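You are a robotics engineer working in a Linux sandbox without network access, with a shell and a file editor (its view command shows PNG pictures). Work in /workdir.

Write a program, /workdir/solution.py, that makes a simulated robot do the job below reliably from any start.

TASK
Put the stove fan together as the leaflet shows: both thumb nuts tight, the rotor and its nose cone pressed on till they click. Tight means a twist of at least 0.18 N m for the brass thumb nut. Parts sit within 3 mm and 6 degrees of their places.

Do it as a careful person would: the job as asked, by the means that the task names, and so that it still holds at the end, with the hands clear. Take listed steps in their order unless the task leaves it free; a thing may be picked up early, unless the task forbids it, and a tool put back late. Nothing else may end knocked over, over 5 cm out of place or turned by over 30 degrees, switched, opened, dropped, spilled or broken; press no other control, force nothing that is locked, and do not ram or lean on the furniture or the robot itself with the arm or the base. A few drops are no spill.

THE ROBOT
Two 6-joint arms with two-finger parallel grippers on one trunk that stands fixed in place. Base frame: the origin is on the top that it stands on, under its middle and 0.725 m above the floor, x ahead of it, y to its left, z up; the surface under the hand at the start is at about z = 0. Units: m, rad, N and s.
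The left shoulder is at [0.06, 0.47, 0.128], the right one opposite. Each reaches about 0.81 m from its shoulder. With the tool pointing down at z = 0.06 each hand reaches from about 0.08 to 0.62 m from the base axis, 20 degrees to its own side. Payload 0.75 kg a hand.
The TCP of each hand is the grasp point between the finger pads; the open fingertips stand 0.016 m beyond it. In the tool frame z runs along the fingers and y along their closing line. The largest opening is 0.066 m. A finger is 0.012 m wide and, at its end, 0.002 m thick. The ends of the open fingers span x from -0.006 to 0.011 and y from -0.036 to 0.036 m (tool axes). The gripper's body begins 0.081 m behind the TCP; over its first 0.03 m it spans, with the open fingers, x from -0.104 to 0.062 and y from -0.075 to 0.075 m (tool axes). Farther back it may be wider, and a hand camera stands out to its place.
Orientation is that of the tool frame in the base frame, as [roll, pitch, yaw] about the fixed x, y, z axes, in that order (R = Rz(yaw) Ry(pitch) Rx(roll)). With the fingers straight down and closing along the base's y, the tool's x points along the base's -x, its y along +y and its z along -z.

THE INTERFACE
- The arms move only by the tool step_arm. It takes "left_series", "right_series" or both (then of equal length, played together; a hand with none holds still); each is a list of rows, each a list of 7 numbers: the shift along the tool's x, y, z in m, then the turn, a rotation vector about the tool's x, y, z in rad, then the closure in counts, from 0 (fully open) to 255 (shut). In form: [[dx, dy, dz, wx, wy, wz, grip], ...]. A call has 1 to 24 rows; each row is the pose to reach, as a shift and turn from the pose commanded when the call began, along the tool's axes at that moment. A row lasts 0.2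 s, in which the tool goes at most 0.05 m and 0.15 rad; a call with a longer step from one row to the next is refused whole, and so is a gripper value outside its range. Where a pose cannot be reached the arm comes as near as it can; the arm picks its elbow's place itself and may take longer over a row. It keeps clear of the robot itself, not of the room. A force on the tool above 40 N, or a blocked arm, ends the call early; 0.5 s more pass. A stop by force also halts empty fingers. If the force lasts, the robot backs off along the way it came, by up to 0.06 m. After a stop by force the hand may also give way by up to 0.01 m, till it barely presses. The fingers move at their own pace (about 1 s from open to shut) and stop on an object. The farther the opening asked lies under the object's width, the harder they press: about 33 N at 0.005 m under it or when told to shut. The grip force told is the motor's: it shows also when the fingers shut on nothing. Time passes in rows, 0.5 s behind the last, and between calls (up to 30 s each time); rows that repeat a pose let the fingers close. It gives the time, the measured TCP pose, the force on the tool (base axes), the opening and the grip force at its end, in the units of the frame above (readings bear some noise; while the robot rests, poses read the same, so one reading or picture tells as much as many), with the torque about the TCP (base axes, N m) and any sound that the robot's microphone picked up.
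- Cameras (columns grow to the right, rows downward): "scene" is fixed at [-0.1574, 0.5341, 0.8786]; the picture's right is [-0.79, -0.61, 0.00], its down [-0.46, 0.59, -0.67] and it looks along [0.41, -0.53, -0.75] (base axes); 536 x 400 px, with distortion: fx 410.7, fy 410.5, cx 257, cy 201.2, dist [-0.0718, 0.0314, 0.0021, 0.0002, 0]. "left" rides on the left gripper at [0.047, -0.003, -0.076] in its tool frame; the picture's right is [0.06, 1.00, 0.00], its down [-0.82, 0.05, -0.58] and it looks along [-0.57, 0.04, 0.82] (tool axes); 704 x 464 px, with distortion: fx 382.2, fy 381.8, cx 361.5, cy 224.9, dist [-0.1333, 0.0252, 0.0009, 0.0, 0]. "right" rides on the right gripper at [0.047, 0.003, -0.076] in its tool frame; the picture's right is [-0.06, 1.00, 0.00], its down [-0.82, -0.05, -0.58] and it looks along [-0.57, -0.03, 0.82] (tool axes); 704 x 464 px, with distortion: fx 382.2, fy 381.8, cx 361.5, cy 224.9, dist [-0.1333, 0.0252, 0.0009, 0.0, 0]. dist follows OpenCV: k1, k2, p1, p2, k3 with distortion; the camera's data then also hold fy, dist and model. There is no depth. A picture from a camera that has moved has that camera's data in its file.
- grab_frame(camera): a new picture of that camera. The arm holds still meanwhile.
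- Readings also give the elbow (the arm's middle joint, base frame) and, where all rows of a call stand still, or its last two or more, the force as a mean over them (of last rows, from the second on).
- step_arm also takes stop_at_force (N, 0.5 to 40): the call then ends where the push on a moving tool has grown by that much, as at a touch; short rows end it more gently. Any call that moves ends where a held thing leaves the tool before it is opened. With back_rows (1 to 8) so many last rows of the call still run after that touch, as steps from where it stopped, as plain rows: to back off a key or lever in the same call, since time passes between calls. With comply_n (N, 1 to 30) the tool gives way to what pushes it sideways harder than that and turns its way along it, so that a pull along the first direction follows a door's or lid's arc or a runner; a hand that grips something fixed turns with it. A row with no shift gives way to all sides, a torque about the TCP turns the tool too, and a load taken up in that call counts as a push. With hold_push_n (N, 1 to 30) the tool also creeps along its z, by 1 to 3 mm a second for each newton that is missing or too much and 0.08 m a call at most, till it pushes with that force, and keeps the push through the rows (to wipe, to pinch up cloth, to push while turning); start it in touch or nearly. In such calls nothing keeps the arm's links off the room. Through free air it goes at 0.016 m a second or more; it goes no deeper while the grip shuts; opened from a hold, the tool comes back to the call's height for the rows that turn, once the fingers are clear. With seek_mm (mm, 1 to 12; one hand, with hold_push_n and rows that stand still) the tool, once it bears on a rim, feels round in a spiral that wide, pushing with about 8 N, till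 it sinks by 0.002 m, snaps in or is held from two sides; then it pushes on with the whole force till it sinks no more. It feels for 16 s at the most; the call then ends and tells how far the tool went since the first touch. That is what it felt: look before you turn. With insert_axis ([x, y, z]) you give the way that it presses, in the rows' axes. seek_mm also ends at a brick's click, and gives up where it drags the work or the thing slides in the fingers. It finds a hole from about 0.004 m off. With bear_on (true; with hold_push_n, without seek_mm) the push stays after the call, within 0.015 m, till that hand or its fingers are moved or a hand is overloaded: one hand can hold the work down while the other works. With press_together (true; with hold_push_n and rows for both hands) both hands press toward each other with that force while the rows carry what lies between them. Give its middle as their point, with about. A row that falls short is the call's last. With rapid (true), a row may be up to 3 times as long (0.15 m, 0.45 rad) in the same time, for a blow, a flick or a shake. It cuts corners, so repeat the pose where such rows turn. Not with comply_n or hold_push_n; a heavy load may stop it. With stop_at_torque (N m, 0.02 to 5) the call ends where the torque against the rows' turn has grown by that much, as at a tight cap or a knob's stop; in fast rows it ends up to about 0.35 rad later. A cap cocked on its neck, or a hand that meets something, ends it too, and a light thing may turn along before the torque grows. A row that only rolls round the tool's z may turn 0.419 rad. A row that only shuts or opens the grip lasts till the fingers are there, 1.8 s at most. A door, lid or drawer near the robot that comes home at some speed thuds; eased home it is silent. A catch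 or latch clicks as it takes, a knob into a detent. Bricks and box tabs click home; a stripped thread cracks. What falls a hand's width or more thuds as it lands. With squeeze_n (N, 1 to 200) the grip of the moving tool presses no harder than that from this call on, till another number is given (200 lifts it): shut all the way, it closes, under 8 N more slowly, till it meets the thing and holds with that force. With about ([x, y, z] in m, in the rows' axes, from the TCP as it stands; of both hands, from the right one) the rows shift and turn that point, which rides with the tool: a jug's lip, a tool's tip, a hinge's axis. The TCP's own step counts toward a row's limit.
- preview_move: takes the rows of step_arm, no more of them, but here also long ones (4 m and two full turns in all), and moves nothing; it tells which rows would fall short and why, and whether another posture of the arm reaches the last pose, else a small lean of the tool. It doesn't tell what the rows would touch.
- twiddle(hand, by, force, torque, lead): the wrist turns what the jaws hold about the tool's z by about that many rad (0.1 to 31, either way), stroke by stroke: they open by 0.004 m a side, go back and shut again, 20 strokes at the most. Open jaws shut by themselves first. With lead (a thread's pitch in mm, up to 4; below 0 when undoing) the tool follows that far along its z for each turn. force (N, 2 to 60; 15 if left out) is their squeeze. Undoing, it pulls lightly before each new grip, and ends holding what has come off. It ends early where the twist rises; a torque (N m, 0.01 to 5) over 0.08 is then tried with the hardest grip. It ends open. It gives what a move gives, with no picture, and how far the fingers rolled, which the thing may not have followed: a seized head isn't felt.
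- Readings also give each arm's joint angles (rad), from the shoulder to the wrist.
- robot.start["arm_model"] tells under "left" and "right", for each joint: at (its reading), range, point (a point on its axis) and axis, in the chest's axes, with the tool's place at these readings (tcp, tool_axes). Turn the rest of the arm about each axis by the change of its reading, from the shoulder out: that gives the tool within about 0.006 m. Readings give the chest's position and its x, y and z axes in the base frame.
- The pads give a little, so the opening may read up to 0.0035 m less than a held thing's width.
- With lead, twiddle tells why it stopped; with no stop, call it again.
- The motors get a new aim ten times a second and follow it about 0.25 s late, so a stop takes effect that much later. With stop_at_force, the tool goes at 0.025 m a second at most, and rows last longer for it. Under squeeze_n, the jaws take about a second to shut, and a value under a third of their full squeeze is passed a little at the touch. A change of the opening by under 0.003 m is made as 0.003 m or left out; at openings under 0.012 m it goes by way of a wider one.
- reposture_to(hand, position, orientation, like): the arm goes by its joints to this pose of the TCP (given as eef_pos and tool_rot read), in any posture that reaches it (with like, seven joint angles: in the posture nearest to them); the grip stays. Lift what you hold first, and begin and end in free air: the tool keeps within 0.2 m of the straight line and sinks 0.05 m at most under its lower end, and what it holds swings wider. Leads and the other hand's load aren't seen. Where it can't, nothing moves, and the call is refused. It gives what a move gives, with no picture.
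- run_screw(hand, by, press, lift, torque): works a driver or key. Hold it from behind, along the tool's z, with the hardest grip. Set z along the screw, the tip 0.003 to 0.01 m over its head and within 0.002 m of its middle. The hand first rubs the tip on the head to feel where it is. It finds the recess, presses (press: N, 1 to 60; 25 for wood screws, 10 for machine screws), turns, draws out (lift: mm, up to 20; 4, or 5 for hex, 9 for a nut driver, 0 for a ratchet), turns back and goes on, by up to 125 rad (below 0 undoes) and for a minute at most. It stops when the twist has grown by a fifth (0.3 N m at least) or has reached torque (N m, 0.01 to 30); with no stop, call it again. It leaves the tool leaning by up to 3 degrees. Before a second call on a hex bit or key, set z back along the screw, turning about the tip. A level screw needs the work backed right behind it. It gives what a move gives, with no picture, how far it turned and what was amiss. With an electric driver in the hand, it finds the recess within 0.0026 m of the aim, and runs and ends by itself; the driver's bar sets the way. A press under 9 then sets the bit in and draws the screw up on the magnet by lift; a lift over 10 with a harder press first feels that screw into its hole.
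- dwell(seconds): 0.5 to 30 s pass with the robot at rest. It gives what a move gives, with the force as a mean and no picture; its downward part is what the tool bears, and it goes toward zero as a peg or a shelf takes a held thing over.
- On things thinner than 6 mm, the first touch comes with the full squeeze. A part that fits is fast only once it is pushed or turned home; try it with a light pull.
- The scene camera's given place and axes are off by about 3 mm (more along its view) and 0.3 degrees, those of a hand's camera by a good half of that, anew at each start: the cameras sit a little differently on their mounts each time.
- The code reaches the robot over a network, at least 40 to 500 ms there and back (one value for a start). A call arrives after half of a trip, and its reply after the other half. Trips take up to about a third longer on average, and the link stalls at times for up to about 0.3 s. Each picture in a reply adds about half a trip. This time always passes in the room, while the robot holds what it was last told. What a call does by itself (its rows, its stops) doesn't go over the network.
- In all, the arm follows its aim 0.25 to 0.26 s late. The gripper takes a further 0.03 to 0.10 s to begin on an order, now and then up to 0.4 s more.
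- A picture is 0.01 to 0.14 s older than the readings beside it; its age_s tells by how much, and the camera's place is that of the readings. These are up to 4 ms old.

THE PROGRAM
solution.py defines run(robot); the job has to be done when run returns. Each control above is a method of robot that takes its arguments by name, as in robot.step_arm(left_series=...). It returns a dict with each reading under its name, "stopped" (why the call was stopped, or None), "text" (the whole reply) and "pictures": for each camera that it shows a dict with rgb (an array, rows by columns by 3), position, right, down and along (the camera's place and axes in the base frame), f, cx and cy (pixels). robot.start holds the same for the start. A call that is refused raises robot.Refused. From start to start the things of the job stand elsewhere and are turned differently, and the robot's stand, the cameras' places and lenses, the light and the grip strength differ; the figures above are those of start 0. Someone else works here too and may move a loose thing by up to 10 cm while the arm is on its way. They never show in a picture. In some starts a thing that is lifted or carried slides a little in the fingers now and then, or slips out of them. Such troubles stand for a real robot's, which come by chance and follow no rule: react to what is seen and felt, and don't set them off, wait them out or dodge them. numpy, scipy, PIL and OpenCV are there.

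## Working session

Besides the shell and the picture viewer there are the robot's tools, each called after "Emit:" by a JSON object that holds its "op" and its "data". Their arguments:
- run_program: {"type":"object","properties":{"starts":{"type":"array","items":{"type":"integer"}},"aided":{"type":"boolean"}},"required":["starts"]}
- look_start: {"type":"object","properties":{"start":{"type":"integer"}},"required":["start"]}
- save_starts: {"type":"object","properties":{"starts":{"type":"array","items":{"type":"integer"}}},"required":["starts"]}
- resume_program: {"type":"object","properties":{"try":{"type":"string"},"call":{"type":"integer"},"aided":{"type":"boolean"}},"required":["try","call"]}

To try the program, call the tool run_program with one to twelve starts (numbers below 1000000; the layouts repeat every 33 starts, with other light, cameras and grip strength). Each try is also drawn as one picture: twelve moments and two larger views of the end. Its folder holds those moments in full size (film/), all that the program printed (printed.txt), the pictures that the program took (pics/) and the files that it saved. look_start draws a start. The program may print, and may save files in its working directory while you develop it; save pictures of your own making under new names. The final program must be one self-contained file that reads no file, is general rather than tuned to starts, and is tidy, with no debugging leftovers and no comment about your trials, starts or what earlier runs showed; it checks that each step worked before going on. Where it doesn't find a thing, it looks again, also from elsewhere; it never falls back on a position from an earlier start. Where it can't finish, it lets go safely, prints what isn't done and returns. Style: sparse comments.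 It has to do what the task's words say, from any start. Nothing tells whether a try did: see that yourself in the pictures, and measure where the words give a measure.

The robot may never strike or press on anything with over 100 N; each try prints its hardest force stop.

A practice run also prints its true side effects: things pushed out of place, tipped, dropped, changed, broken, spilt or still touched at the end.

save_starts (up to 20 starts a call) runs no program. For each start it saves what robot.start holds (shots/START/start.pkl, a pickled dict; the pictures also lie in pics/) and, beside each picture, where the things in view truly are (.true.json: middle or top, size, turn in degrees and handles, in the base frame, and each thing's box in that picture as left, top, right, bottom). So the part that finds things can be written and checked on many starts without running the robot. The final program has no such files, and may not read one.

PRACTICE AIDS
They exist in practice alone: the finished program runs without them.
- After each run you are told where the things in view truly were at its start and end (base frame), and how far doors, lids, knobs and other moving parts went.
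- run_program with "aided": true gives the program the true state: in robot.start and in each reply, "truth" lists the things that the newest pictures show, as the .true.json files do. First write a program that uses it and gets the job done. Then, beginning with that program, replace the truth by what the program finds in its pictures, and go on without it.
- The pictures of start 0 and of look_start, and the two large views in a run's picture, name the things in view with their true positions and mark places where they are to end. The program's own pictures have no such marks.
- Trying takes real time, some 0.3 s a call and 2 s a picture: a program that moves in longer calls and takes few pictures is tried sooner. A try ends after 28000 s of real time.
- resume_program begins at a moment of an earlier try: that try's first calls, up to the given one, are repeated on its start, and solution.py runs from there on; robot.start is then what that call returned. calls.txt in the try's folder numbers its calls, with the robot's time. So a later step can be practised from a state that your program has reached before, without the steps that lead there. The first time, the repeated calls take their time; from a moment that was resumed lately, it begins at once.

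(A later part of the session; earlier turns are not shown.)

```bash
cd /workdir/src; cat e_scene.py
```

```text
# ---------------------------------------------------------------- finding things

NEEDED = {'stand': 1, 'rotor': 1, 'tile': 1, 'leaflet': 1, 'sink': 1, 'motor': 1, 'strap': 1, 'nut': 2, 'spacer': 2, 'cone': 1}
# kind: colour, radius of its patch of colour, turns that look alike (0: all)
LOOKS = {'stand': ('dark', 0.05, 2), 'rotor': ('red', 0.07, 3), 'tile on rest': ('yellow', 0.04, 2), 'tile': ('grey', 0.025, 4),
         'leaflet': (None, 0.025, 1), 'sink': ('grey', 0.05, 2), 'motor': ('yellow', 0.018, 1), 'strap': ('dark', 0.03, 2),
         'nut': ('yellow', 0.013, 0), 'spacer': ('holed', 0.009, 0), 'cone': ('shiny', 0.012, 0)}
LOOKS.update({kind: (*LOOKS[kind.split()[0]][:2], int(tip < PI)) for kind, (_, tip, _) in FALLEN.items()})
LOOKS['spacer on its side'] = 'shiny', 0.009, 2
CELL = 0.003
ON_TABLE = np.array([0.03, 0.03, 1e-4, 1e-3, 1e-3, 0.15])
PLAY = np.array([0.5, 0.5, 0.1, 1, 1, 12]) * 1e-3  # of a part in its seat


class Scene:
    """The arms and the things on the table, as learnt from pictures."""

    def __init__(self, robot):
        self.belief = Belief()
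        self.stand = None
        self.chance = np.random.default_rng(0)
        self.left, self.right = self.arms = [Arm(robot, name, self.belief) for name in ('left', 'right')]

    @property
    def things(self):
        return [t for t in self.belief.members if isinstance(t, Thing) and t.present]

    @property
    def fan(self):
        return [self.stand] + [t for t in self.things if t.mounted]

    def all(self, kind):
        return [t for t in self.things if t.kind == kind]

    def loose(self, kind):
        return [t for t in self.all(kind) if not t.mounted]

    def other(self, arm):
        return self.left if arm is self.right else self.right

    def blockers(self, arm, shape, T, skip=()):
        """Whatever may stand between the arm's camera and a shape at T before it."""
        other = self.other(arm)
        solids = [(t.shape, t.T) for t in self.things if t not in skip] + [(FIXTURES, np.eye(4))]
        solids += [(a.held.shape, a.tool() @ a.hold) for a in self.arms if a.held and a.held not in skip]
        if other.tool()[2, 3] < 0.245:
            solids.append((finger_shape(round(other.width / MM)), other.tool()))
        sight = apply(arm.eye(), apply(T, shape.middle) * np.linspace(0, 1, 30)[:, None])
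        return [(s, inv(arm.eye()) @ P) for s, P in solids if s.distance(apply(inv(P), sight)).min() < shape.size]

    def sight(self, view, thing, least=0.33, riders=()):
        """Fits a thing, with what rides on it, in a picture and learns from a good fit. Returns the score and the share in sight."""
        T, H, spread = self.belief.expect(view.arm, thing)
        shape, middle = thing.shape, apply(T, thing.shape.middle)
        if middle[2] < 0.03 or norm(middle) > 0.6 + shape.size:
            return 0.0, 0.0
        if riders:
            shape = Assembly([(t.shape, inv(thing.T) @ t.T) for t in [thing, *riders]])
            spread = spread + np.diag(4 * thing.roughness) ** 2
        blockers = self.blockers(view.arm, shape, T, [thing, *riders])
        weight, share = view.outline(shape, T, blockers)[3:]
        if share < 0.25 and weight.sum() < 60:
            return 0.0, 0.0
        scale = view.f[0] / middle[2]
        across = np.eye(3) - np.outer(unit(middle), unit(middle))
        blur = scale * np.sqrt(np.linalg.eigvalsh(across @ T[:3, :3] @ spread[:3, :3] @ T[:3, :3].T @ across)[-1])
        swing = scale * shape.size * np.sqrt(np.trace(spread[3:, 3:]))
        start = view.slide(shape, T, 3 * blur + 2, blockers)[1] if blur > 1.2 else T
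        wide = min(max(swing, 0.1 * blur, 3), 9)
        found, info, score = view.fit(shape, start, T, spread, np.geomspace(wide, 2, 3 + int(wide > 3) * 3), blockers)
        offset = untwist(inv(T) @ found)
        if offset @ np.linalg.solve(spread, offset) > 40:
            score /= 2
        elif score > least:
            self.belief.update(H, spread, offset, info)
        return score, share

    def sight_fan(self, view):
        """Fits the fan as a whole. Where it fits poorly, it may have been turned. Returns the score."""
        fan = self.fan
        score = self.sight(view, self.stand, 0.5, fan[1:])[0]
        if score > 0.5:
            return score
        before, tries = self.belief.save(), []
        for angle in [None, *np.arange(-0.9, 0.91, 0.1)]:
            if angle is not None:
                move = self.stand.T @ turn(2, angle) @ inv(self.stand.T)
                for thing in fan:
                    thing.T = move @ thing.T
                self.belief.shake(fan, ON_TABLE * [0.4, 0.4, 0, 0, 0, 0.3])
            score = self.sight(view, self.stand, 0.33, fan[1:])[0]
            tries.append((score + 0.1 * (angle is None), score, self.belief.save()))
            self.belief.restore(before)
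        _, score, best = max(tries, key=lambda t: t[0])
        DBG('refind', tries[0][1], score)
        if score > 0.33:
            self.belief.restore(best)
        return score

    def study(self, view, *first):
        """Fits the fan as a whole, the given things, then the others nearby. Returns the given things' scores."""
        eye, scores = view.arm.eye()[:3, 3], {}
        near = [t for t in self.things if t.kind != 'leaflet' and norm(t.T[:3, 3] - eye) < 0.4]
        if self.stand in near and self.fan[1:]:
            scores[self.stand] = self.sight_fan(view) if self.stand in first else self.sight(view, self.stand, 0.5, self.fan[1:])[0]
        for thing in [*first] + [t for t in near if t not in first]:
            scores.setdefault(thing, self.sight(view, thing, 0.33 if thing in first else 0.5)[0])
        DBG('study', self, view, scores)
        return [scores[thing] for thing in first]

    def review(self, views, thing):
        """Sights the thing in stored pictures. Returns its mean score, in which few sightings count for little."""
        results = []
        for view in views:
            view.arm.recall(view, self.belief)
            results.append(self.sight(view, thing) + (min(1, 0.4 / norm(view.arm.eye()[:3, 3] - thing.T[:3, 3])) ** 2,))
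        score, share, near = np.array(results).T
        return (score * share * near).sum() / ((share * near).sum() + 0.25)

    def patches(self, kind, views):
        """Vacant places on the table where the pictures agree on a patch of this kind's colour, and how likely each is."""
        colour, radius, _ = LOOKS[kind]
        x, y = np.meshgrid(np.arange(-0.03, 0.66, CELL), np.arange(-0.6, 0.54, CELL), indexing='ij')
        grid = np.stack([x, y, np.full(x.shape, min(SHAPES[kind].middle[2], 0.04))], -1)
        total, weights = np.zeros((2,) + x.shape)
        for view in views:
            view.arm.recall(view, self.belief)
            back = inv(view.arm.eye())
            P = apply(back, grid)
            uv = view.project(P).astype(np.float32)
            bare = view.uncovered([(t.shape, back @ t.T) for t in self.things] + [(FIXTURES, back)])
            cue, bare = (cv2.remap(a, uv[..., 0], uv[..., 1], cv2.INTER_NEAREST) for a in (view.cue(colour), np.uint8(bare)))
            weight = bare * (P[..., 2] > 0.05) * np.clip((0.65 - norm(P)) / 0.25, 0, 1)
            total, weights = total + weight * cue / 255, weights + weight
        mean = total / (weights + 0.3)
        away = norm(np.stack(np.mgrid[-40:41, -40:41], -1)) * CELL
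        around = 1.0 * (abs(away - 1.3 * SHAPES[kind].radius - 0.012) < 0.009)
        clutter = cv2.filter2D(mean, -1, around / around.sum())
        response = cv2.GaussianBlur(mean, (0, 0), 0.5 * radius / CELL) - (3 if radius < 0.02 else 1) * clutter
        peaks = (response >= cv2.dilate(response, np.ones((int(2 * radius / CELL) | 1,) * 2))) & (response > 0.015)
        peaks &= (abs(x - 0.315) < 0.315) & (abs(y + 0.03) < 0.54)
        ranked = sorted(zip(response[peaks], grid[peaks] * [1, 1, 0]), key=lambda p: -p[0])
        ranked = [(worth, spot) for worth, spot in ranked if self.vacant(spot)]
        return [(spot, np.sqrt(worth / ranked[0][0])) for worth, spot in ranked]

    def vacant(self, spot):
        shapes = [(t.shape, t.T) for t in self.things if t.kind != 'rest'] + [(FIXTURES, np.eye(4))]
        return all(shape.distance(apply(inv(T), spot[None] + 0.007 * UP))[0] > 0.004 for shape, T in shapes)

    def best_views(self, kind, T, views):
        """The pictures that show such a thing at T, best first."""
        rated = []
        for view in views:
            view.arm.recall(view, self.belief)
            seen = inv(view.arm.eye()) @ T
            share = view.outline(SHAPES[kind], seen, self.blockers(view.arm, SHAPES[kind], seen))[4]
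            rated.append((share ** 2 / norm(seen[:3, 3]), view))
        return [view for worth, view in sorted(rated, key=lambda r: -r[0]) if worth > 0.1]

    def guesses(self, kind, views, spot):
        """Poses at which the pictures may show a thing of this kind, likeliest first, with their worth and picture."""
        shape, (_, radius, alike) = SHAPES[kind], LOOKS[kind]
        if kind == 'leaflet':
            spots = [((x, y, 0), 1) for x in (0.51, 0.55, 0.59) for y in np.arange(-0.36, 0.37, 0.04)]
            turns = np.radians([-93, -87])
        else:
            spots = self.patches(kind, views)[:4 if radius > 0.015 else 7] if spot is None else [(spot, 1)]
            turns = np.arange(0, 2 * PI / alike - 0.01, PI / (18 if radius > 0.015 else 9)) if alike else [0.0]
        candidates, distinct = [], []
        for spot, worth in spots:
            for view in self.best_views(kind, shift(*spot) @ turn(2, turns[0]), views)[:2]:
                view.arm.recall(view, self.belief)
                eye = view.arm.eye()
                back = inv(eye)
                reach = 3 + 0.8 * radius * view.f[0] / norm(spot - eye[:3, 3])
                slid = sorted((view.slide(shape, back @ shift(*spot) @ turn(2, a), reach) for a in turns), key=lambda s: -s[0])
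                for score, T in slid[:3 if alike == 1 and kind != 'leaflet' else 1]:
                    ray = apply(eye @ T, shape.middle) - eye[:3, 3]
                    T = upright(eye @ T)
                    T[:3, 3] += eye[:3, 3] + ray * (shape.middle[2] - eye[2, 3]) / ray[2] - apply(T, shape.middle)
                    candidates.append((worth * score * view.outline(shape, back @ T)[4] ** 0.5, T, worth, view))
        for _, T, worth, view in sorted(candidates, key=lambda c: -c[0]):
            if all(norm(T[:2, 3] - U[:2, 3]) > 0.008 or abs(wrap(alike * (yaw(T) - yaw(U)))) > 0.3 for U, *_ in distinct):
                distinct.append((T, worth, view))
        return distinct[:5]

    def discover(self, views, name, may_lie=False, spot=None):
        """Adds the likeliest thing of this name that the pictures show, anywhere or near a spot, and returns it."""
        best, least = (0, None, None), {'cone': 0.33, 'nut': 0.5, 'spacer': 0.5}.get(name, 0.4)
        for kind in [name] + [way for way in FALLEN if may_lie and way.startswith(name)]:
            guesses, before = self.guesses(kind, views, spot), self.belief.save()
            for T, worth, view in guesses:
                thing = Thing(kind, T, ON_TABLE * [1, 1, 1, 1, 1, 1 if LOOKS[kind][2] else 0.01], self.belief)
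                view.arm.recall(view, self.belief)
                self.belief.update(*self.belief.expect(view.arm, thing)[1:], np.zeros(6), np.diag([1, 1, 0, 0, 0, 0]) / 0.003 ** 2)
                order = sorted(views, key=lambda v: (v.arm is not view.arm, abs(views.index(v) - views.index(view))))
                score = self.review(order, thing)
                DBG('cand', kind, thing.T, score, worth)
                after = self.belief.save()
                self.belief.restore(before)
                if score > least and worth * score > best[0] and self.vacant(thing.T[:3, 3]):
                    best = worth * score, thing, after
        if best[1]:
            self.belief.restore(best[2])
        return best[1]

    def find_dial(self, stand, views):
        """Turns the stand's frame so that the bright dial is on its -y side. Returns how sure that is."""
        sums = []
        for side in (-1, 1):
            face = np.c_[ring(6, 0, n=8)[:, 0], np.full(8, side * 21.9), ring(6, 0, n=8)[:, 1] + 26] * MM
            column, ratios = face * [2, 17.6 / 21.9, 1] + 0.052 * UP, []
            for view in views:
                view.arm.recall(view, self.belief)
                T = inv(view.arm.eye()) @ stand.T
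                eye = inv(T)[:3, 3]
                uv = view.project(apply(T, np.vstack([face, column])))
                hidden = any(s.hides(apply(inv(P) @ T, face), inv(P)[:3, 3]).any()
                             for s, P in self.blockers(view.arm, stand.shape, T))
                if side * unit(eye - face[0])[1] > 0.3 and view.sees(uv).all() and not hidden:
                    light = view.image[np.rint(uv[:, 1]).astype(int), np.rint(uv[:, 0]).astype(int)].mean(1) + 0.03
                    ratios.append(np.log(np.median(light[:8]) / np.median(light[8:])))
            sums.append(np.sum(np.minimum(ratios, 1) - 0.4))
        DBG('dial', np.array(sums) / 1e3)
        if sums[1] > sums[0]:
            stand.T = stand.T @ turn(2, PI)
            self.belief.P[stand.rows[[0, 1, 3, 4]]] *= -1
            self.belief.P[:, stand.rows[[0, 1, 3, 4]]] *= -1
        return abs(sums[0] - sums[1])

    def find_stand(self, views):
        stand = self.discover(views, 'stand')
        if stand and self.find_dial(stand, views) < 0.4:
            stand.present = False
        elif stand:
            for rider in [t for t in self.belief.members if isinstance(t, Thing) and t.mounted]:
                rider.T, rider.present = stand.T @ inv(self.stand.T) @ rider.T, True
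                self.belief.tie(rider, stand, PLAY)
            self.stand = stand
            return stand

    def find_tile(self, views):
        """Looks for the tile on its wooden rest, then on the table."""
        rests = self.all('rest')
        for rest in rests:
            rest.present = False
        found = self.discover(views, 'tile on rest')
        if found:
            found.kind, found.shape = 'rest', SHAPES['rest']
            tile = Thing('tile', found.T @ shift(z=0.014), np.zeros(6), self.belief)
            self.belief.tie(tile, found, ON_TABLE * [0.03, 0.03, 1, 1, 1, 0.15])
            score = self.review(views, tile)
            DBG('tile on rest', score)
            if score > 0.4:
                return tile
            tile.present = False
        for rest in rests:
            rest.present = not found
        return self.discover(views, 'tile')

    def find(self, kind, views, may_lie=False, spot=None):
        """Adds a thing of this kind from the pictures, and returns it."""
        if kind in ('stand', 'tile'):
            thing = self.find_stand(views) if kind == 'stand' else self.find_tile(views)
        else:
            thing = self.discover(views, kind, may_lie, spot)
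        for arm in self.arms:
            arm.read(arm.reply)
        return thing

    def missing(self):
        known = Counter(t.kind.split()[0] for t in self.things + [arm.held for arm in self.arms if arm.held])
        return list((Counter(NEEDED) - known).elements())

    def forget(self, thing):
        """Notes that a thing has to be looked for."""
        for t in self.fan if thing is self.stand else [thing]:
            t.present = False
        thing.mounted = False
```

```bash
cd /workdir/src; cat f_hands.py
```

```text
# ---------------------------------------------------------------- moving and handling

# Lookouts of an arm: distance and bearing from its shoulder, pitch and roll of the hand, height.
LOOKOUTS = [(0.32, 0.15, 0.2, 0.6, 0.28), (0.38, 0.55, 0.2, -0.5, 0.28), (0.45, 0.7, 0.05, 0.0, 0.28),
            (0.42, 0.8, 0.0, 1.6, 0.28), (0.42, 1.0, -0.15, -0.6, 0.28), (0.38, 1.3, 0.1, 0.4, 0.28),
            (0.22, 1.25, 0.0, -0.2, 0.28), (0.22, 0.65, 0.2, 0.3, 0.28), (0.26, 0.65, 0.0, 1.7, 0.28),
            (0.2, 0.0, 0.1, 0.2, 0.28)]
FINGERTIP = 0.015
# kind: height of the fingertips on it, its width there, turns of the hand (None: any), mass, room for the fingers on the fan
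GRASPS = {'stand': (0.096, 0.0358, (0, PI), 0.5, 0), 'tile': (-0.0025, 0.04, (PI / 2, -PI / 2), 0.02, 0.012),
          'sink': (0.010, 0.04, (0, PI), 0.15, 0.016), 'motor': (0.016, 0.028, (PI / 2, -PI / 2), 0.05, 0.007),
          'strap': (0.008, 0.0357, (PI / 2, -PI / 2), 0.02, 0.006), 'spacer': (0.004, 0.015, None, 0.01, 0.014),
          'nut': (0.0075, 0.0255, None, 0.03, 0.014), 'rotor': (0.013, 0.024, np.arange(3) * 2 * PI / 3, 0.03, 0.02),
          'cone': (0.002, 0.022, None, 0.01, 0.02)}
GRASPS.update({kind: (max(SHAPES[kind].core - 0.005, 0.002), width, (0, PI) if tip < PI else None, *rest)
               for kind, (_, tip, _) in FALLEN.items() for _, width, _, *rest in [GRASPS[kind.split()[0]]]})
LEEWAY = np.array([0.08, 0.08, 0.16, 1.1, 0.08, 0.08])  # kept from the joints' limits in plans
ASLANT, STEEPEST = (0.25, -0.25, 0.45, -0.45), (0.65, -0.92)  # leans of the hand over the table


class Hands(Scene):
    """Collision-free moves, looks, picking up and setting down."""

    surveyed = False
    whim = 0.0  # how freely the hands choose among ways to grip

    def clearance(self, arm, path, width=None, touched=(), extra=()):
        """The smallest gap round the arm at each posture. Where things are to be touched, the fingers may reach them and the table."""
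        centres, radii = arm.spheres(np.array(path), width)
        gaps = np.where(radii < 0.007 * bool(touched), 1, centres[..., 2] - radii)
        solids = [(t.shape, t.T, 0.02 * (t in touched)) for t in self.things]
        solids += [(shape, T, 0) for shape, T in [(FIXTURES, np.eye(4)), (KEEP_OUT, np.eye(4)), *extra]]
        for shape, T, least in solids:
            local = apply(inv(T), centres)
            near = (norm(local - shape.middle) < shape.size + radii + 0.04) & (radii >= least)
            if near.any():
                gaps[near] = np.minimum(gaps[near], shape.distance(local[near]) - np.broadcast_to(radii, near.shape)[near])
        return gaps.min(-1)

    def apart(self, arm, path, postures=None):
        """The gap, at each posture of the path, to the other arm as it stands or in any of the given postures."""
        other = self.other(arm)
        (a, ra), (b, rb) = arm.spheres(np.array(path)), other.spheres(np.array(postures or [other.q]))
        gaps = cdist(a.reshape(-1, 3), b.reshape(-1, 3)) - np.tile(rb, len(b))
        return (gaps.min(1).reshape(len(a), -1) - ra).min(1)

    def passable(self, arm, stops, margin):
        path = np.vstack([np.linspace(a, b, 2 + int(abs((b - a) / [1, 1, 1, 2, 2, 4]).max() / 0.025))
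                          for a, b in zip(stops, stops[1:])])
        gaps = np.minimum(self.clearance(arm, path), self.apart(arm, path))
        gone = np.r_[0, np.cumsum(norm(np.diff(links(path)[5][:, :3, 3], axis=0)))]
        need = np.minimum(margin, np.minimum(gaps[0] + 0.15 * gone, gaps[-1] + 0.15 * (gone[-1] - gone)) - 0.002)
        return (gaps >= need).all()

    def route(self, arm, goal):
        """Postures that lead to the goal through free air."""
        for attempt in range(420):
            stops = []
            for s in ([], [0.5], [0, 1], [0], [1], [0, 0.5, 1])[attempt % 6]:
                near = arm.q + s * (goal - arm.q)
                T = arm.tool(near) @ shift(z=-self.chance.uniform(0, min(0.0005 * attempt, 0.08)))
                inward = unit((arm.shoulder[:3, 3] - T[:3, 3]) * [1, 1, 0])
                T[2, 3] = max(T[2, 3], min(0.12 + 0.01 * attempt, 0.32) * self.chance.uniform(0.75 * (attempt < 60), 1))
                T[:3, 3] += inward * self.chance.uniform(0, min(0.004 * attempt, 0.2) * (1 if s == 0.5 else 0.5))
                stops.append(arm.reach(T, near))
            if all(q is not None for q in stops):
                if self.passable(arm, [arm.q, *stops, goal], np.interp(attempt, [180, 420], [0.025, 0.008])):
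                    return stops + [goal]
        raise Failed(f'no free way for the {arm.name} arm')

    def travel(self, arm, goal):
        if goal is None:
            raise Failed(f'the {arm.name} arm cannot reach its goal')
        if self.apart(arm, [goal])[0] < 0.02:
            self.take_over(arm)
        for q in self.route(arm, goal):
            if arm.held:
                arm.glide(q)
            else:
                arm.jump(q)

    def lookout(self, arm, distance, bearing, pitch, roll, height):
        T = arm.shoulder @ turn(2, -arm.side * bearing) @ shift(distance, 0, height - arm.shoulder[2, 3])
        return arm.reach(T @ turn(1, pitch) @ turn(2, -arm.side * roll) @ pose(DOWN))

    def park(self, arm):
        home = self.lookout(arm, *LOOKOUTS[-1])
        if abs(arm.q - home).max() > 0.1:
            self.travel(arm, home)

    def take_over(self, arm):
        """Clears the other arm out of this one's way."""
        self.park(self.other(arm))

    def look(self, arm, *first):
        """Takes a picture and learns from it. Returns the given things' scores."""
        self.belief.loosen(arm.rows[:6], np.full(6, 2e-4))
        self.view = arm.photograph(self.belief)
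        if arm.held:
            self.measure_hold(arm, 0.5)
        return self.study(self.view, *first)

    def confirm(self, arm, *things):
        """Makes sure by a picture that things are where they are thought to be."""
        for _ in range(2):
            scores = self.look(arm, *things)
            if min(scores) > 0.33:
                return
            missing = things[np.argmax(np.less_equal(scores, 0.33))]
            self.belief.shake(self.fan if missing is self.stand else [missing], ON_TABLE * [0.15, 0.15, 0, 0, 0, 0.4])
        raise Lost(missing, 'is not where it was')

    def holds(self, thing, leans=(0,)):
        """Poses in the hand at which the thing may be gripped."""
        tip, _, turns, *_ = GRASPS[thing.kind]
        for lean in leans:
            pivot = tip + 0.005 + 0.006 * abs(lean) * (thing.kind in ('rotor', 'strap'))
            pivot = max(pivot, (0.009 if lean else 0.005) - thing.T[2, 3])
            for a in (np.arange(12) * PI / 6 if turns is None or (lean and thing.kind == 'rotor') else turns):
                grip = shift(z=pivot) @ turn(2, a) @ pose(DOWN) @ turn(1, lean)
                yield inv(grip @ shift(0 if thing.kind == 'nut' else -0.0015, 0, 0.005 - FINGERTIP))

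    def above(self, arm, T, rise):
        """A posture that stands back from the tool pose T, drawn in toward the shoulder if need be."""
        inward = unit((arm.shoulder[:3, 3] - T[:3, 3]) * [1, 1, 0])
        best = near = arm.reach(T)
        for pull in (0.45, 0.3, 0.15, 0) if near is not None else ():
            q = arm.reach(shift(*rise * (pull * inward - T[:3, 2])) @ T, near)
            if best is near or (q is not None and q[2] > 0.6):
                best = q
        return best

    def access(self, arm, thing, T, hold, extra=()):
        """How awkward it is to grip the thing at T this way (None: impossible), and the opening for it."""
        tool, on_fan = upright(T) @ inv(hold), T[2, 3] > 0.1
        low = arm.reach(tool)
        if low is None or arm.reach(shift(z=0.03) @ tool) is None:
            return None, 0
        high = self.above(arm, tool, 0.07)
        if high is None or not all(((q > LOWEST + LEEWAY) & (q < HIGHEST - LEEWAY)).all() for q in (low, high)):
            return None, 0
        own = [thing] + (self.fan if on_fan else self.all('rest') * (thing.kind == 'tile'))
        for spare in GRASPS[thing.kind][4:] if on_fan else (0.03, 0.016):
            opening = min(GRASPS[thing.kind][1] + spare, OPEN)
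            gap = self.clearance(arm, np.linspace(low, high, 5), opening, own, extra).min()
            if gap > 0.008:
                return 0.1 * abs(low[5]) + 0.5 / low[2] + 0.02 / min(gap, 0.04) + 4 * (PI - tilt(tool)), opening
        return None, 0

    def options(self, thing, T=None, arms=None, leans=(0,), extra=()):
        """The ways to pick a thing up: awkwardness, arm, pose in the hand."""
        found = [(self.access(arm, thing, thing.T if T is None else T, hold, extra)[0], arm, hold)
                 for arm in arms or self.arms for hold in self.holds(thing, leans)]
        return sorted(((cost + self.chance.uniform(0, self.whim), *way) for cost, *way in found if cost), key=lambda o: o[0])

    def pick(self, arm, thing, hold):
        _, width, turns, mass, _ = GRASPS[thing.kind]
        opening = self.access(arm, thing, thing.T, hold)[1] or OPEN
        doubt = ON_TABLE * [0.03, 0.03, 0, 0, 0, 0.1 * (turns is not None)]

        def goal():
            return upright(thing.T) @ inv(hold)

        self.take_over(arm)
        arm.set_fingers(OPEN)
        self.belief.loosen(thing.rows, doubt)
        self.travel(arm, self.above(arm, goal(), 0.07))
        self.confirm(arm, thing)
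        for allowed in (0.003, 0.003, 0.005):
            arm.line(arm.tool(self.above(arm, goal(), 0.045)))
            self.confirm(arm, thing)
            arm.set_fingers(opening)
            if arm.descend(goal(), 0.007, 0.0012, 7) > 0.0025:
                raise Lost(thing, 'cannot be reached by the fingers')
            off = untwist(inv(arm.tool()) @ thing.T @ inv(hold))
            arm.set_fingers(0)
            DBG('grip', thing.kind, arm.width, off)
            if abs(arm.width - width + 0.001) > 0.004:
                raise Lost(thing, 'is not between the fingers')
            arm.held, arm.hold, thing.present = thing, twist(off * [1, 0, 1, 0, 1, 0]) @ hold, False
            arm.held_width, arm.origin = arm.width, thing.T
            self.check_hold(arm, 0.3)
            if abs(apply(arm.hold @ inv(hold), PADS)[0]) < allowed:
                arm.load = mass
                return arm.line(shift(z=0.02) @ arm.tool(), 0.004)
            self.release(arm, opening - width, 0.045)
            thing.T = shift(z=arm.origin[2, 3] - thing.T[2, 3]) @ upright(thing.T)
            self.belief.loosen(thing.rows, 2 * doubt)
        raise Lost(thing, 'does not sit well in the fingers')

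    def hoist(self, arm, rise=0.055):
        arm.line(arm.tool(self.above(arm, arm.tool(), rise)))

    def check_hold(self, arm, doubt=1.0):
        self.view = arm.photograph(self.belief)
        self.measure_hold(arm, doubt)

    def measure_hold(self, arm, doubt):
        """Finds in the latest picture how the thing sits in the fingers."""
        view, shape = self.view, arm.held.shape
        A = adjoint(inv(arm.hold) @ shift(z=0.01))
        T, found, score = inv(arm.lens()) @ arm.hold, None, -1
        for slid in doubt, 1.5:
            sigma = np.array([2 * slid + 0.3, 0.7, 2 * slid + 0.3, 8, 80 * slid, 8]) * 1e-3
            if score < 0.5:
                fit = view.locate(shape, T, A @ np.diag(sigma ** 2) @ A.T, 4 + 20 * slid)
                found, score = fit if fit[1] > score + 0.15 else (found, score)
        DBG('hold', self, view, arm, found, score)
        P, uv, normals, weight, _ = view.outline(shape, T)
        moved = np.sqrt(weight @ ((view.project(apply(found, P)) - uv) * normals).sum(1) ** 2 / (weight.sum() + 1e-9))
        if score > 0.25 and (moved > 1 or doubt < 0.5):
            arm.hold = arm.lens() @ found

    def post_witness(self, arm, target, postures):
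        """Brings the other hand's camera to see a point of the fan from the side, clear of these postures of the arm."""
        witness = self.other(arm)
        for farther, gap, pitch, swing, roll, distance in product(
                (0, 0.06), (0.03, 0.015), (0.1, 0.25, 0.4, 0.6), (0.3, 0, 0.6, -0.3, 0.9), (0, 0.8, -0.8, 1.5, -1.5), (0.17, 0.2)):
            T = pose(about(2, -witness.side * (PI / 2 - swing)) @ about(1, PI / 2 + pitch) @ about(2, PI + roll))
            T[:3, 3] = target - apply(T @ witness.lens(), (distance + farther) * np.array([0, -0.3, 0.95]))
            q = witness.reach(T)
            if q is None or abs(q[5]) > 2.7:
                continue
            if self.clearance(witness, [q])[0] > 0.025 and self.apart(witness, [q], postures)[0] > gap:
                DBG('witness', gap, pitch, swing, roll, distance + farther)
                witness.set_fingers(OPEN)
                self.travel(witness, q)
                return self.confirm(witness, self.stand)
        raise Failed('there is no place to watch the fan from')

    def cross_check(self, arm):
        """Looks with both cameras and takes the held part to be where their lines of sight meet."""
        witness, shape = self.other(arm), arm.held.shape
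        self.look(arm, self.stand)
        self.look(witness, self.stand)
        part = arm.tool() @ arm.hold
        T, spread = inv(witness.eye()) @ part, np.diag([1.5, 1.5, 1.5, 12, 12, 12]) ** 2 * 1e-6
        found, score = self.view.locate(shape, T, spread, 9, self.blockers(witness, shape, T, [arm.held]))
        own, seen = apply(part, shape.middle), apply(witness.eye() @ found, shape.middle)
        A, B = (np.eye(3) - np.outer(ray, ray) for ray in unit(np.array([own - arm.eye()[:3, 3], seen - witness.eye()[:3, 3]])))
        change = np.linalg.solve(A + B, B @ (seen - own))
        DBG('cross', self, self.view, arm, found, score, change)
        if score > 0.35:
            arm.hold = inv(arm.tool()) @ shift(*change) @ part

    def release(self, arm, spare, rise):
        """Lets go and lifts the hand straight off."""
        thing = arm.held
        thing.T, thing.present = arm.tool() @ arm.hold, True
        arm.held, arm.load = None, 0.0
        arm.ease()
        arm.set_fingers(min(GRASPS[thing.kind][1] + spare, OPEN))
        arm.line(shift(z=0.025) @ arm.tool(), 0.004)
        self.hoist(arm, rise - 0.025)
        arm.set_fingers(OPEN)

    def set_down(self, arm, T):
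        """Stands the held thing down at T."""
        thing = arm.held
        low = self.above(arm, T @ inv(arm.hold), 0.02)
        if low is not None and abs(low - arm.q).max() < 2 and self.passable(arm, [arm.q, low], 0.011):
            arm.glide(low)
        else:
            self.hoist(arm)
            self.travel(arm, self.above(arm, T @ inv(arm.hold), 0.07))
        self.check_hold(arm)
        arm.line(shift(z=0.008) @ T @ inv(arm.hold))
        arm.lower(T[2, 3] - 0.004, arm.hold[:3, 3], 5)
        self.release(arm, 0.025, 0.07)
        thing.T = upright(thing.T)
        thing.T[2, 3] = T[2, 3]
        self.belief.leave(thing, arm, ON_TABLE * [0.1, 0.1, 1, 1, 1, 0.3 if GRASPS[thing.kind][2] is not None else 0.01])
        if thing.shape is SHAPES[thing.kind]:
            self.confirm(arm, thing)
        else:
            self.examine(thing)

    def withdraw(self, arm):
        """Draws the hand straight back from whatever it is at."""
        if not arm.held:
            arm.set_fingers(min(arm.width + 0.012, OPEN))
        for _ in range(4):
            if self.clearance(arm, [arm.q])[0] < 0.025:
                self.hoist(arm, 0.025)
        if not arm.held:
            arm.set_fingers(OPEN)

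    def close_views(self, thing):
        """Pictures of a thing from near by and from up to three sides."""
        middle, views, sights = apply(thing.T, thing.shape.middle), [], []
        for attempt in range(600):
            arm = views[0].arm if views else self.arms[attempt % 2]
            T = pose(rot(self.chance.normal(0, 0.2, 3)) @ about(2, self.chance.uniform(-PI, PI)) @ DOWN @ about(1, -0.2))
            T[:3, 3] = middle - apply(T @ arm.lens(), (0.12 + thing.shape.size + 0.0003 * attempt) * UP)
            q, eye = arm.reach(T), T @ arm.lens()
            if q is None or any(eye[:3, 2] @ sight > 0.75 for sight in sights) or self.clearance(arm, [q])[0] < 0.02:
                continue
            if not any(t.shape.hides(apply(inv(t.T), middle[None]), (inv(t.T) @ eye)[:3, 3])[0]
                       for t in self.things if t is not thing and middle[2] < 0.1):
                self.take_over(arm)
                self.travel(arm, q)
                views.append(arm.photograph(self.belief))
                sights.append(eye[:3, 2])
                if len(views) == 3:
                    break
        DBG('survey', views)
        return views

    def examine(self, thing):
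        """Looks closely at how a part lies, and finds it anew."""
        views = self.close_views(thing)
        self.forget(thing)
        found = self.find(thing.kind.split()[0], views, True, thing.T[:3, 3])
        DBG('examined', thing.kind, found and found.kind)

    def survey(self):
        """Looks over the whole table, each time from other places, for the things that are missing."""
        views, again = [], self.surveyed
        for arm in self.arms:
            self.park(arm)
        for arm in self.arms:
            for spot in LOOKOUTS if not arm.held else ():
                jitter = self.chance.uniform(-1, 1, 5) * [0.03, 0.12, 0.08, 0.4, 0.02] * again
                q = self.lookout(arm, *spot + jitter)
                if q is not None and self.clearance(arm, [q])[0] > 0.02:
                    self.travel(arm, q)
                    views.append(arm.photograph(self.belief))
        DBG('survey', views)
        self.surveyed = True
        for thing in [self.find(kind, views, again) for kind in self.missing()]:
            if again and thing and any(way.startswith(thing.kind) for way in FALLEN):
                self.examine(thing)

    def free_spots(self, thing):
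        """Poses on the table with room for the thing, nearest first."""
        others = [(t.shape, inv(t.T)) for t in self.things if t is not thing] + [(FIXTURES, np.eye(4))]
        spots = np.array(list(product(np.arange(0.1, 0.47, 0.03), np.arange(-0.42, 0.43, 0.03), np.arange(-5, 7) * PI / 6)))
        cost = norm(spots[:, :2] - thing.T[:2, 3]) + 0.05 * abs(spots[:, 2]) + self.chance.uniform(0, 0.03, len(spots))
        outline = thing.shape.P[::len(thing.shape.P) // 60]
        for x, y, angle in spots[np.argsort(cost)]:
            T = pose(about(2, angle + yaw(thing.T)), (x, y, 0))
            if all(shape.distance(apply(back @ T, outline)).min() > 0.035 for shape, back in others
                   if norm(apply(back, T[:3, 3]) - shape.middle) < shape.size + thing.shape.size + 0.1):
                yield T

    def find_spot(self, thing, ways, suits=None):
        """The nearest free place that suits, with some leeway, and one of the ways to grip that can set the thing down there."""
        refused, round_one = set(), GRASPS[thing.kind][2] is None
        for T in self.free_spots(thing) if ways else ():
            if tuple(T[:2, 3]) in refused:
                continue
            way = next((w for w in ways if self.access(w[1], thing, T, w[2])[0]), None)
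            if way and (not suits or all(suits(shift(x, y) @ T @ turn(2, 1500 * x * y)) for x, y in product((-0.007, 0.007), repeat=2))):
                return T, way
            if way and round_one:
                refused.add(tuple(T[:2, 3]))

    def move(self, thing, suits=None):
        """Carries a thing to the nearest free place that suits. Returns whether there is one."""
        for leans in (0,), ASLANT, STEEPEST:
            found = self.find_spot(thing, [way for arm in self.arms for way in self.options(thing, None, [arm], leans)[:3]], suits)
            if found:
                T, (_, arm, hold) = found
                DBG('move', thing.kind, arm.name, leans, thing.T[:2, 3], T[:2, 3])
                self.pick(arm, thing, hold)
                self.set_down(arm, T)
                return True

    def make_room(self, thing, neighbour):
        """Moves the neighbour away if it keeps the hands from the thing. Returns whether it did."""
        def frees(T):
            was, neighbour.T = neighbour.T, T
            ways = self.options(thing) or self.options(thing, leans=ASLANT + STEEPEST)
            neighbour.T = was
            return len(ways) > 1

        return not frees(neighbour.T) and frees(shift(x=2)) and self.move(neighbour, frees)

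    def shift_aside(self, thing, suits):
        """Moves a thing till its place suits. If need be a neighbour makes room, or it is passed to the other arm."""
        for _ in range(4):
            if suits(thing.T):
                return
            if self.move(thing, suits):
                continue
            fixed = [thing] + (self.fan if self.fan[1:] else [])
            if any(self.make_room(thing, t) for t in self.things if t.kind in GRASPS and t not in fixed):
                continue
            idle = [arm for arm in self.arms if not self.options(thing, None, [arm], ASLANT)]
            if not idle or not self.move(thing, lambda T: self.options(thing, T, idle, ASLANT)):
                break
        raise Failed(f'no way to move the {thing.kind}')

    def stand_up(self, thing):
        """Takes a fallen part with the hand leaning one way, and sets it down leaning the other way."""
        tip = FALLEN[thing.kind][1]
        leans = np.multiply(STEEPEST, min(1, tip / np.ptp(STEEPEST)))

        def ways(T):
            found = []
            for first, last in leans, leans[::-1]:
                for cost, arm, hold in self.options(thing, T, leans=[first])[:4]:
                    shape = Tipped(thing.shape, (inv(hold) @ turn(1, last - first) @ hold)[:3, :3], thing.shape.core)
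                    if shape.axis[2] > np.cos(tip - np.ptp(leans) + 0.1) or thing.kind == 'spacer on its side':
                        found.append((cost, arm, hold @ inv(shape.tipping), shape))
            return found

        self.shift_aside(thing, ways)
        found = self.find_spot(thing, ways(thing.T))
        if not found:
            raise Failed(f'no room to turn the {thing.kind} over')
        T, (_, arm, hold, shape) = found
        DBG('stand up', thing.kind, arm.name, thing.T[:2, 3], T[:2, 3])
        self.pick(arm, thing, hold @ shape.tipping)
        thing.shape, arm.hold, arm.origin = shape, arm.hold @ inv(shape.tipping), T
        self.set_down(arm, T)

    def put_back(self, arm):
        thing = arm.held
        self.check_hold(arm)
        found = [arm.origin] if arm.origin[2, 3] < 0.02 else self.find_spot(thing, [(0, arm, arm.hold)])
        if not found:
            raise Failed(f'no place to set the {thing.kind} down')
        self.set_down(arm, found[0])
```

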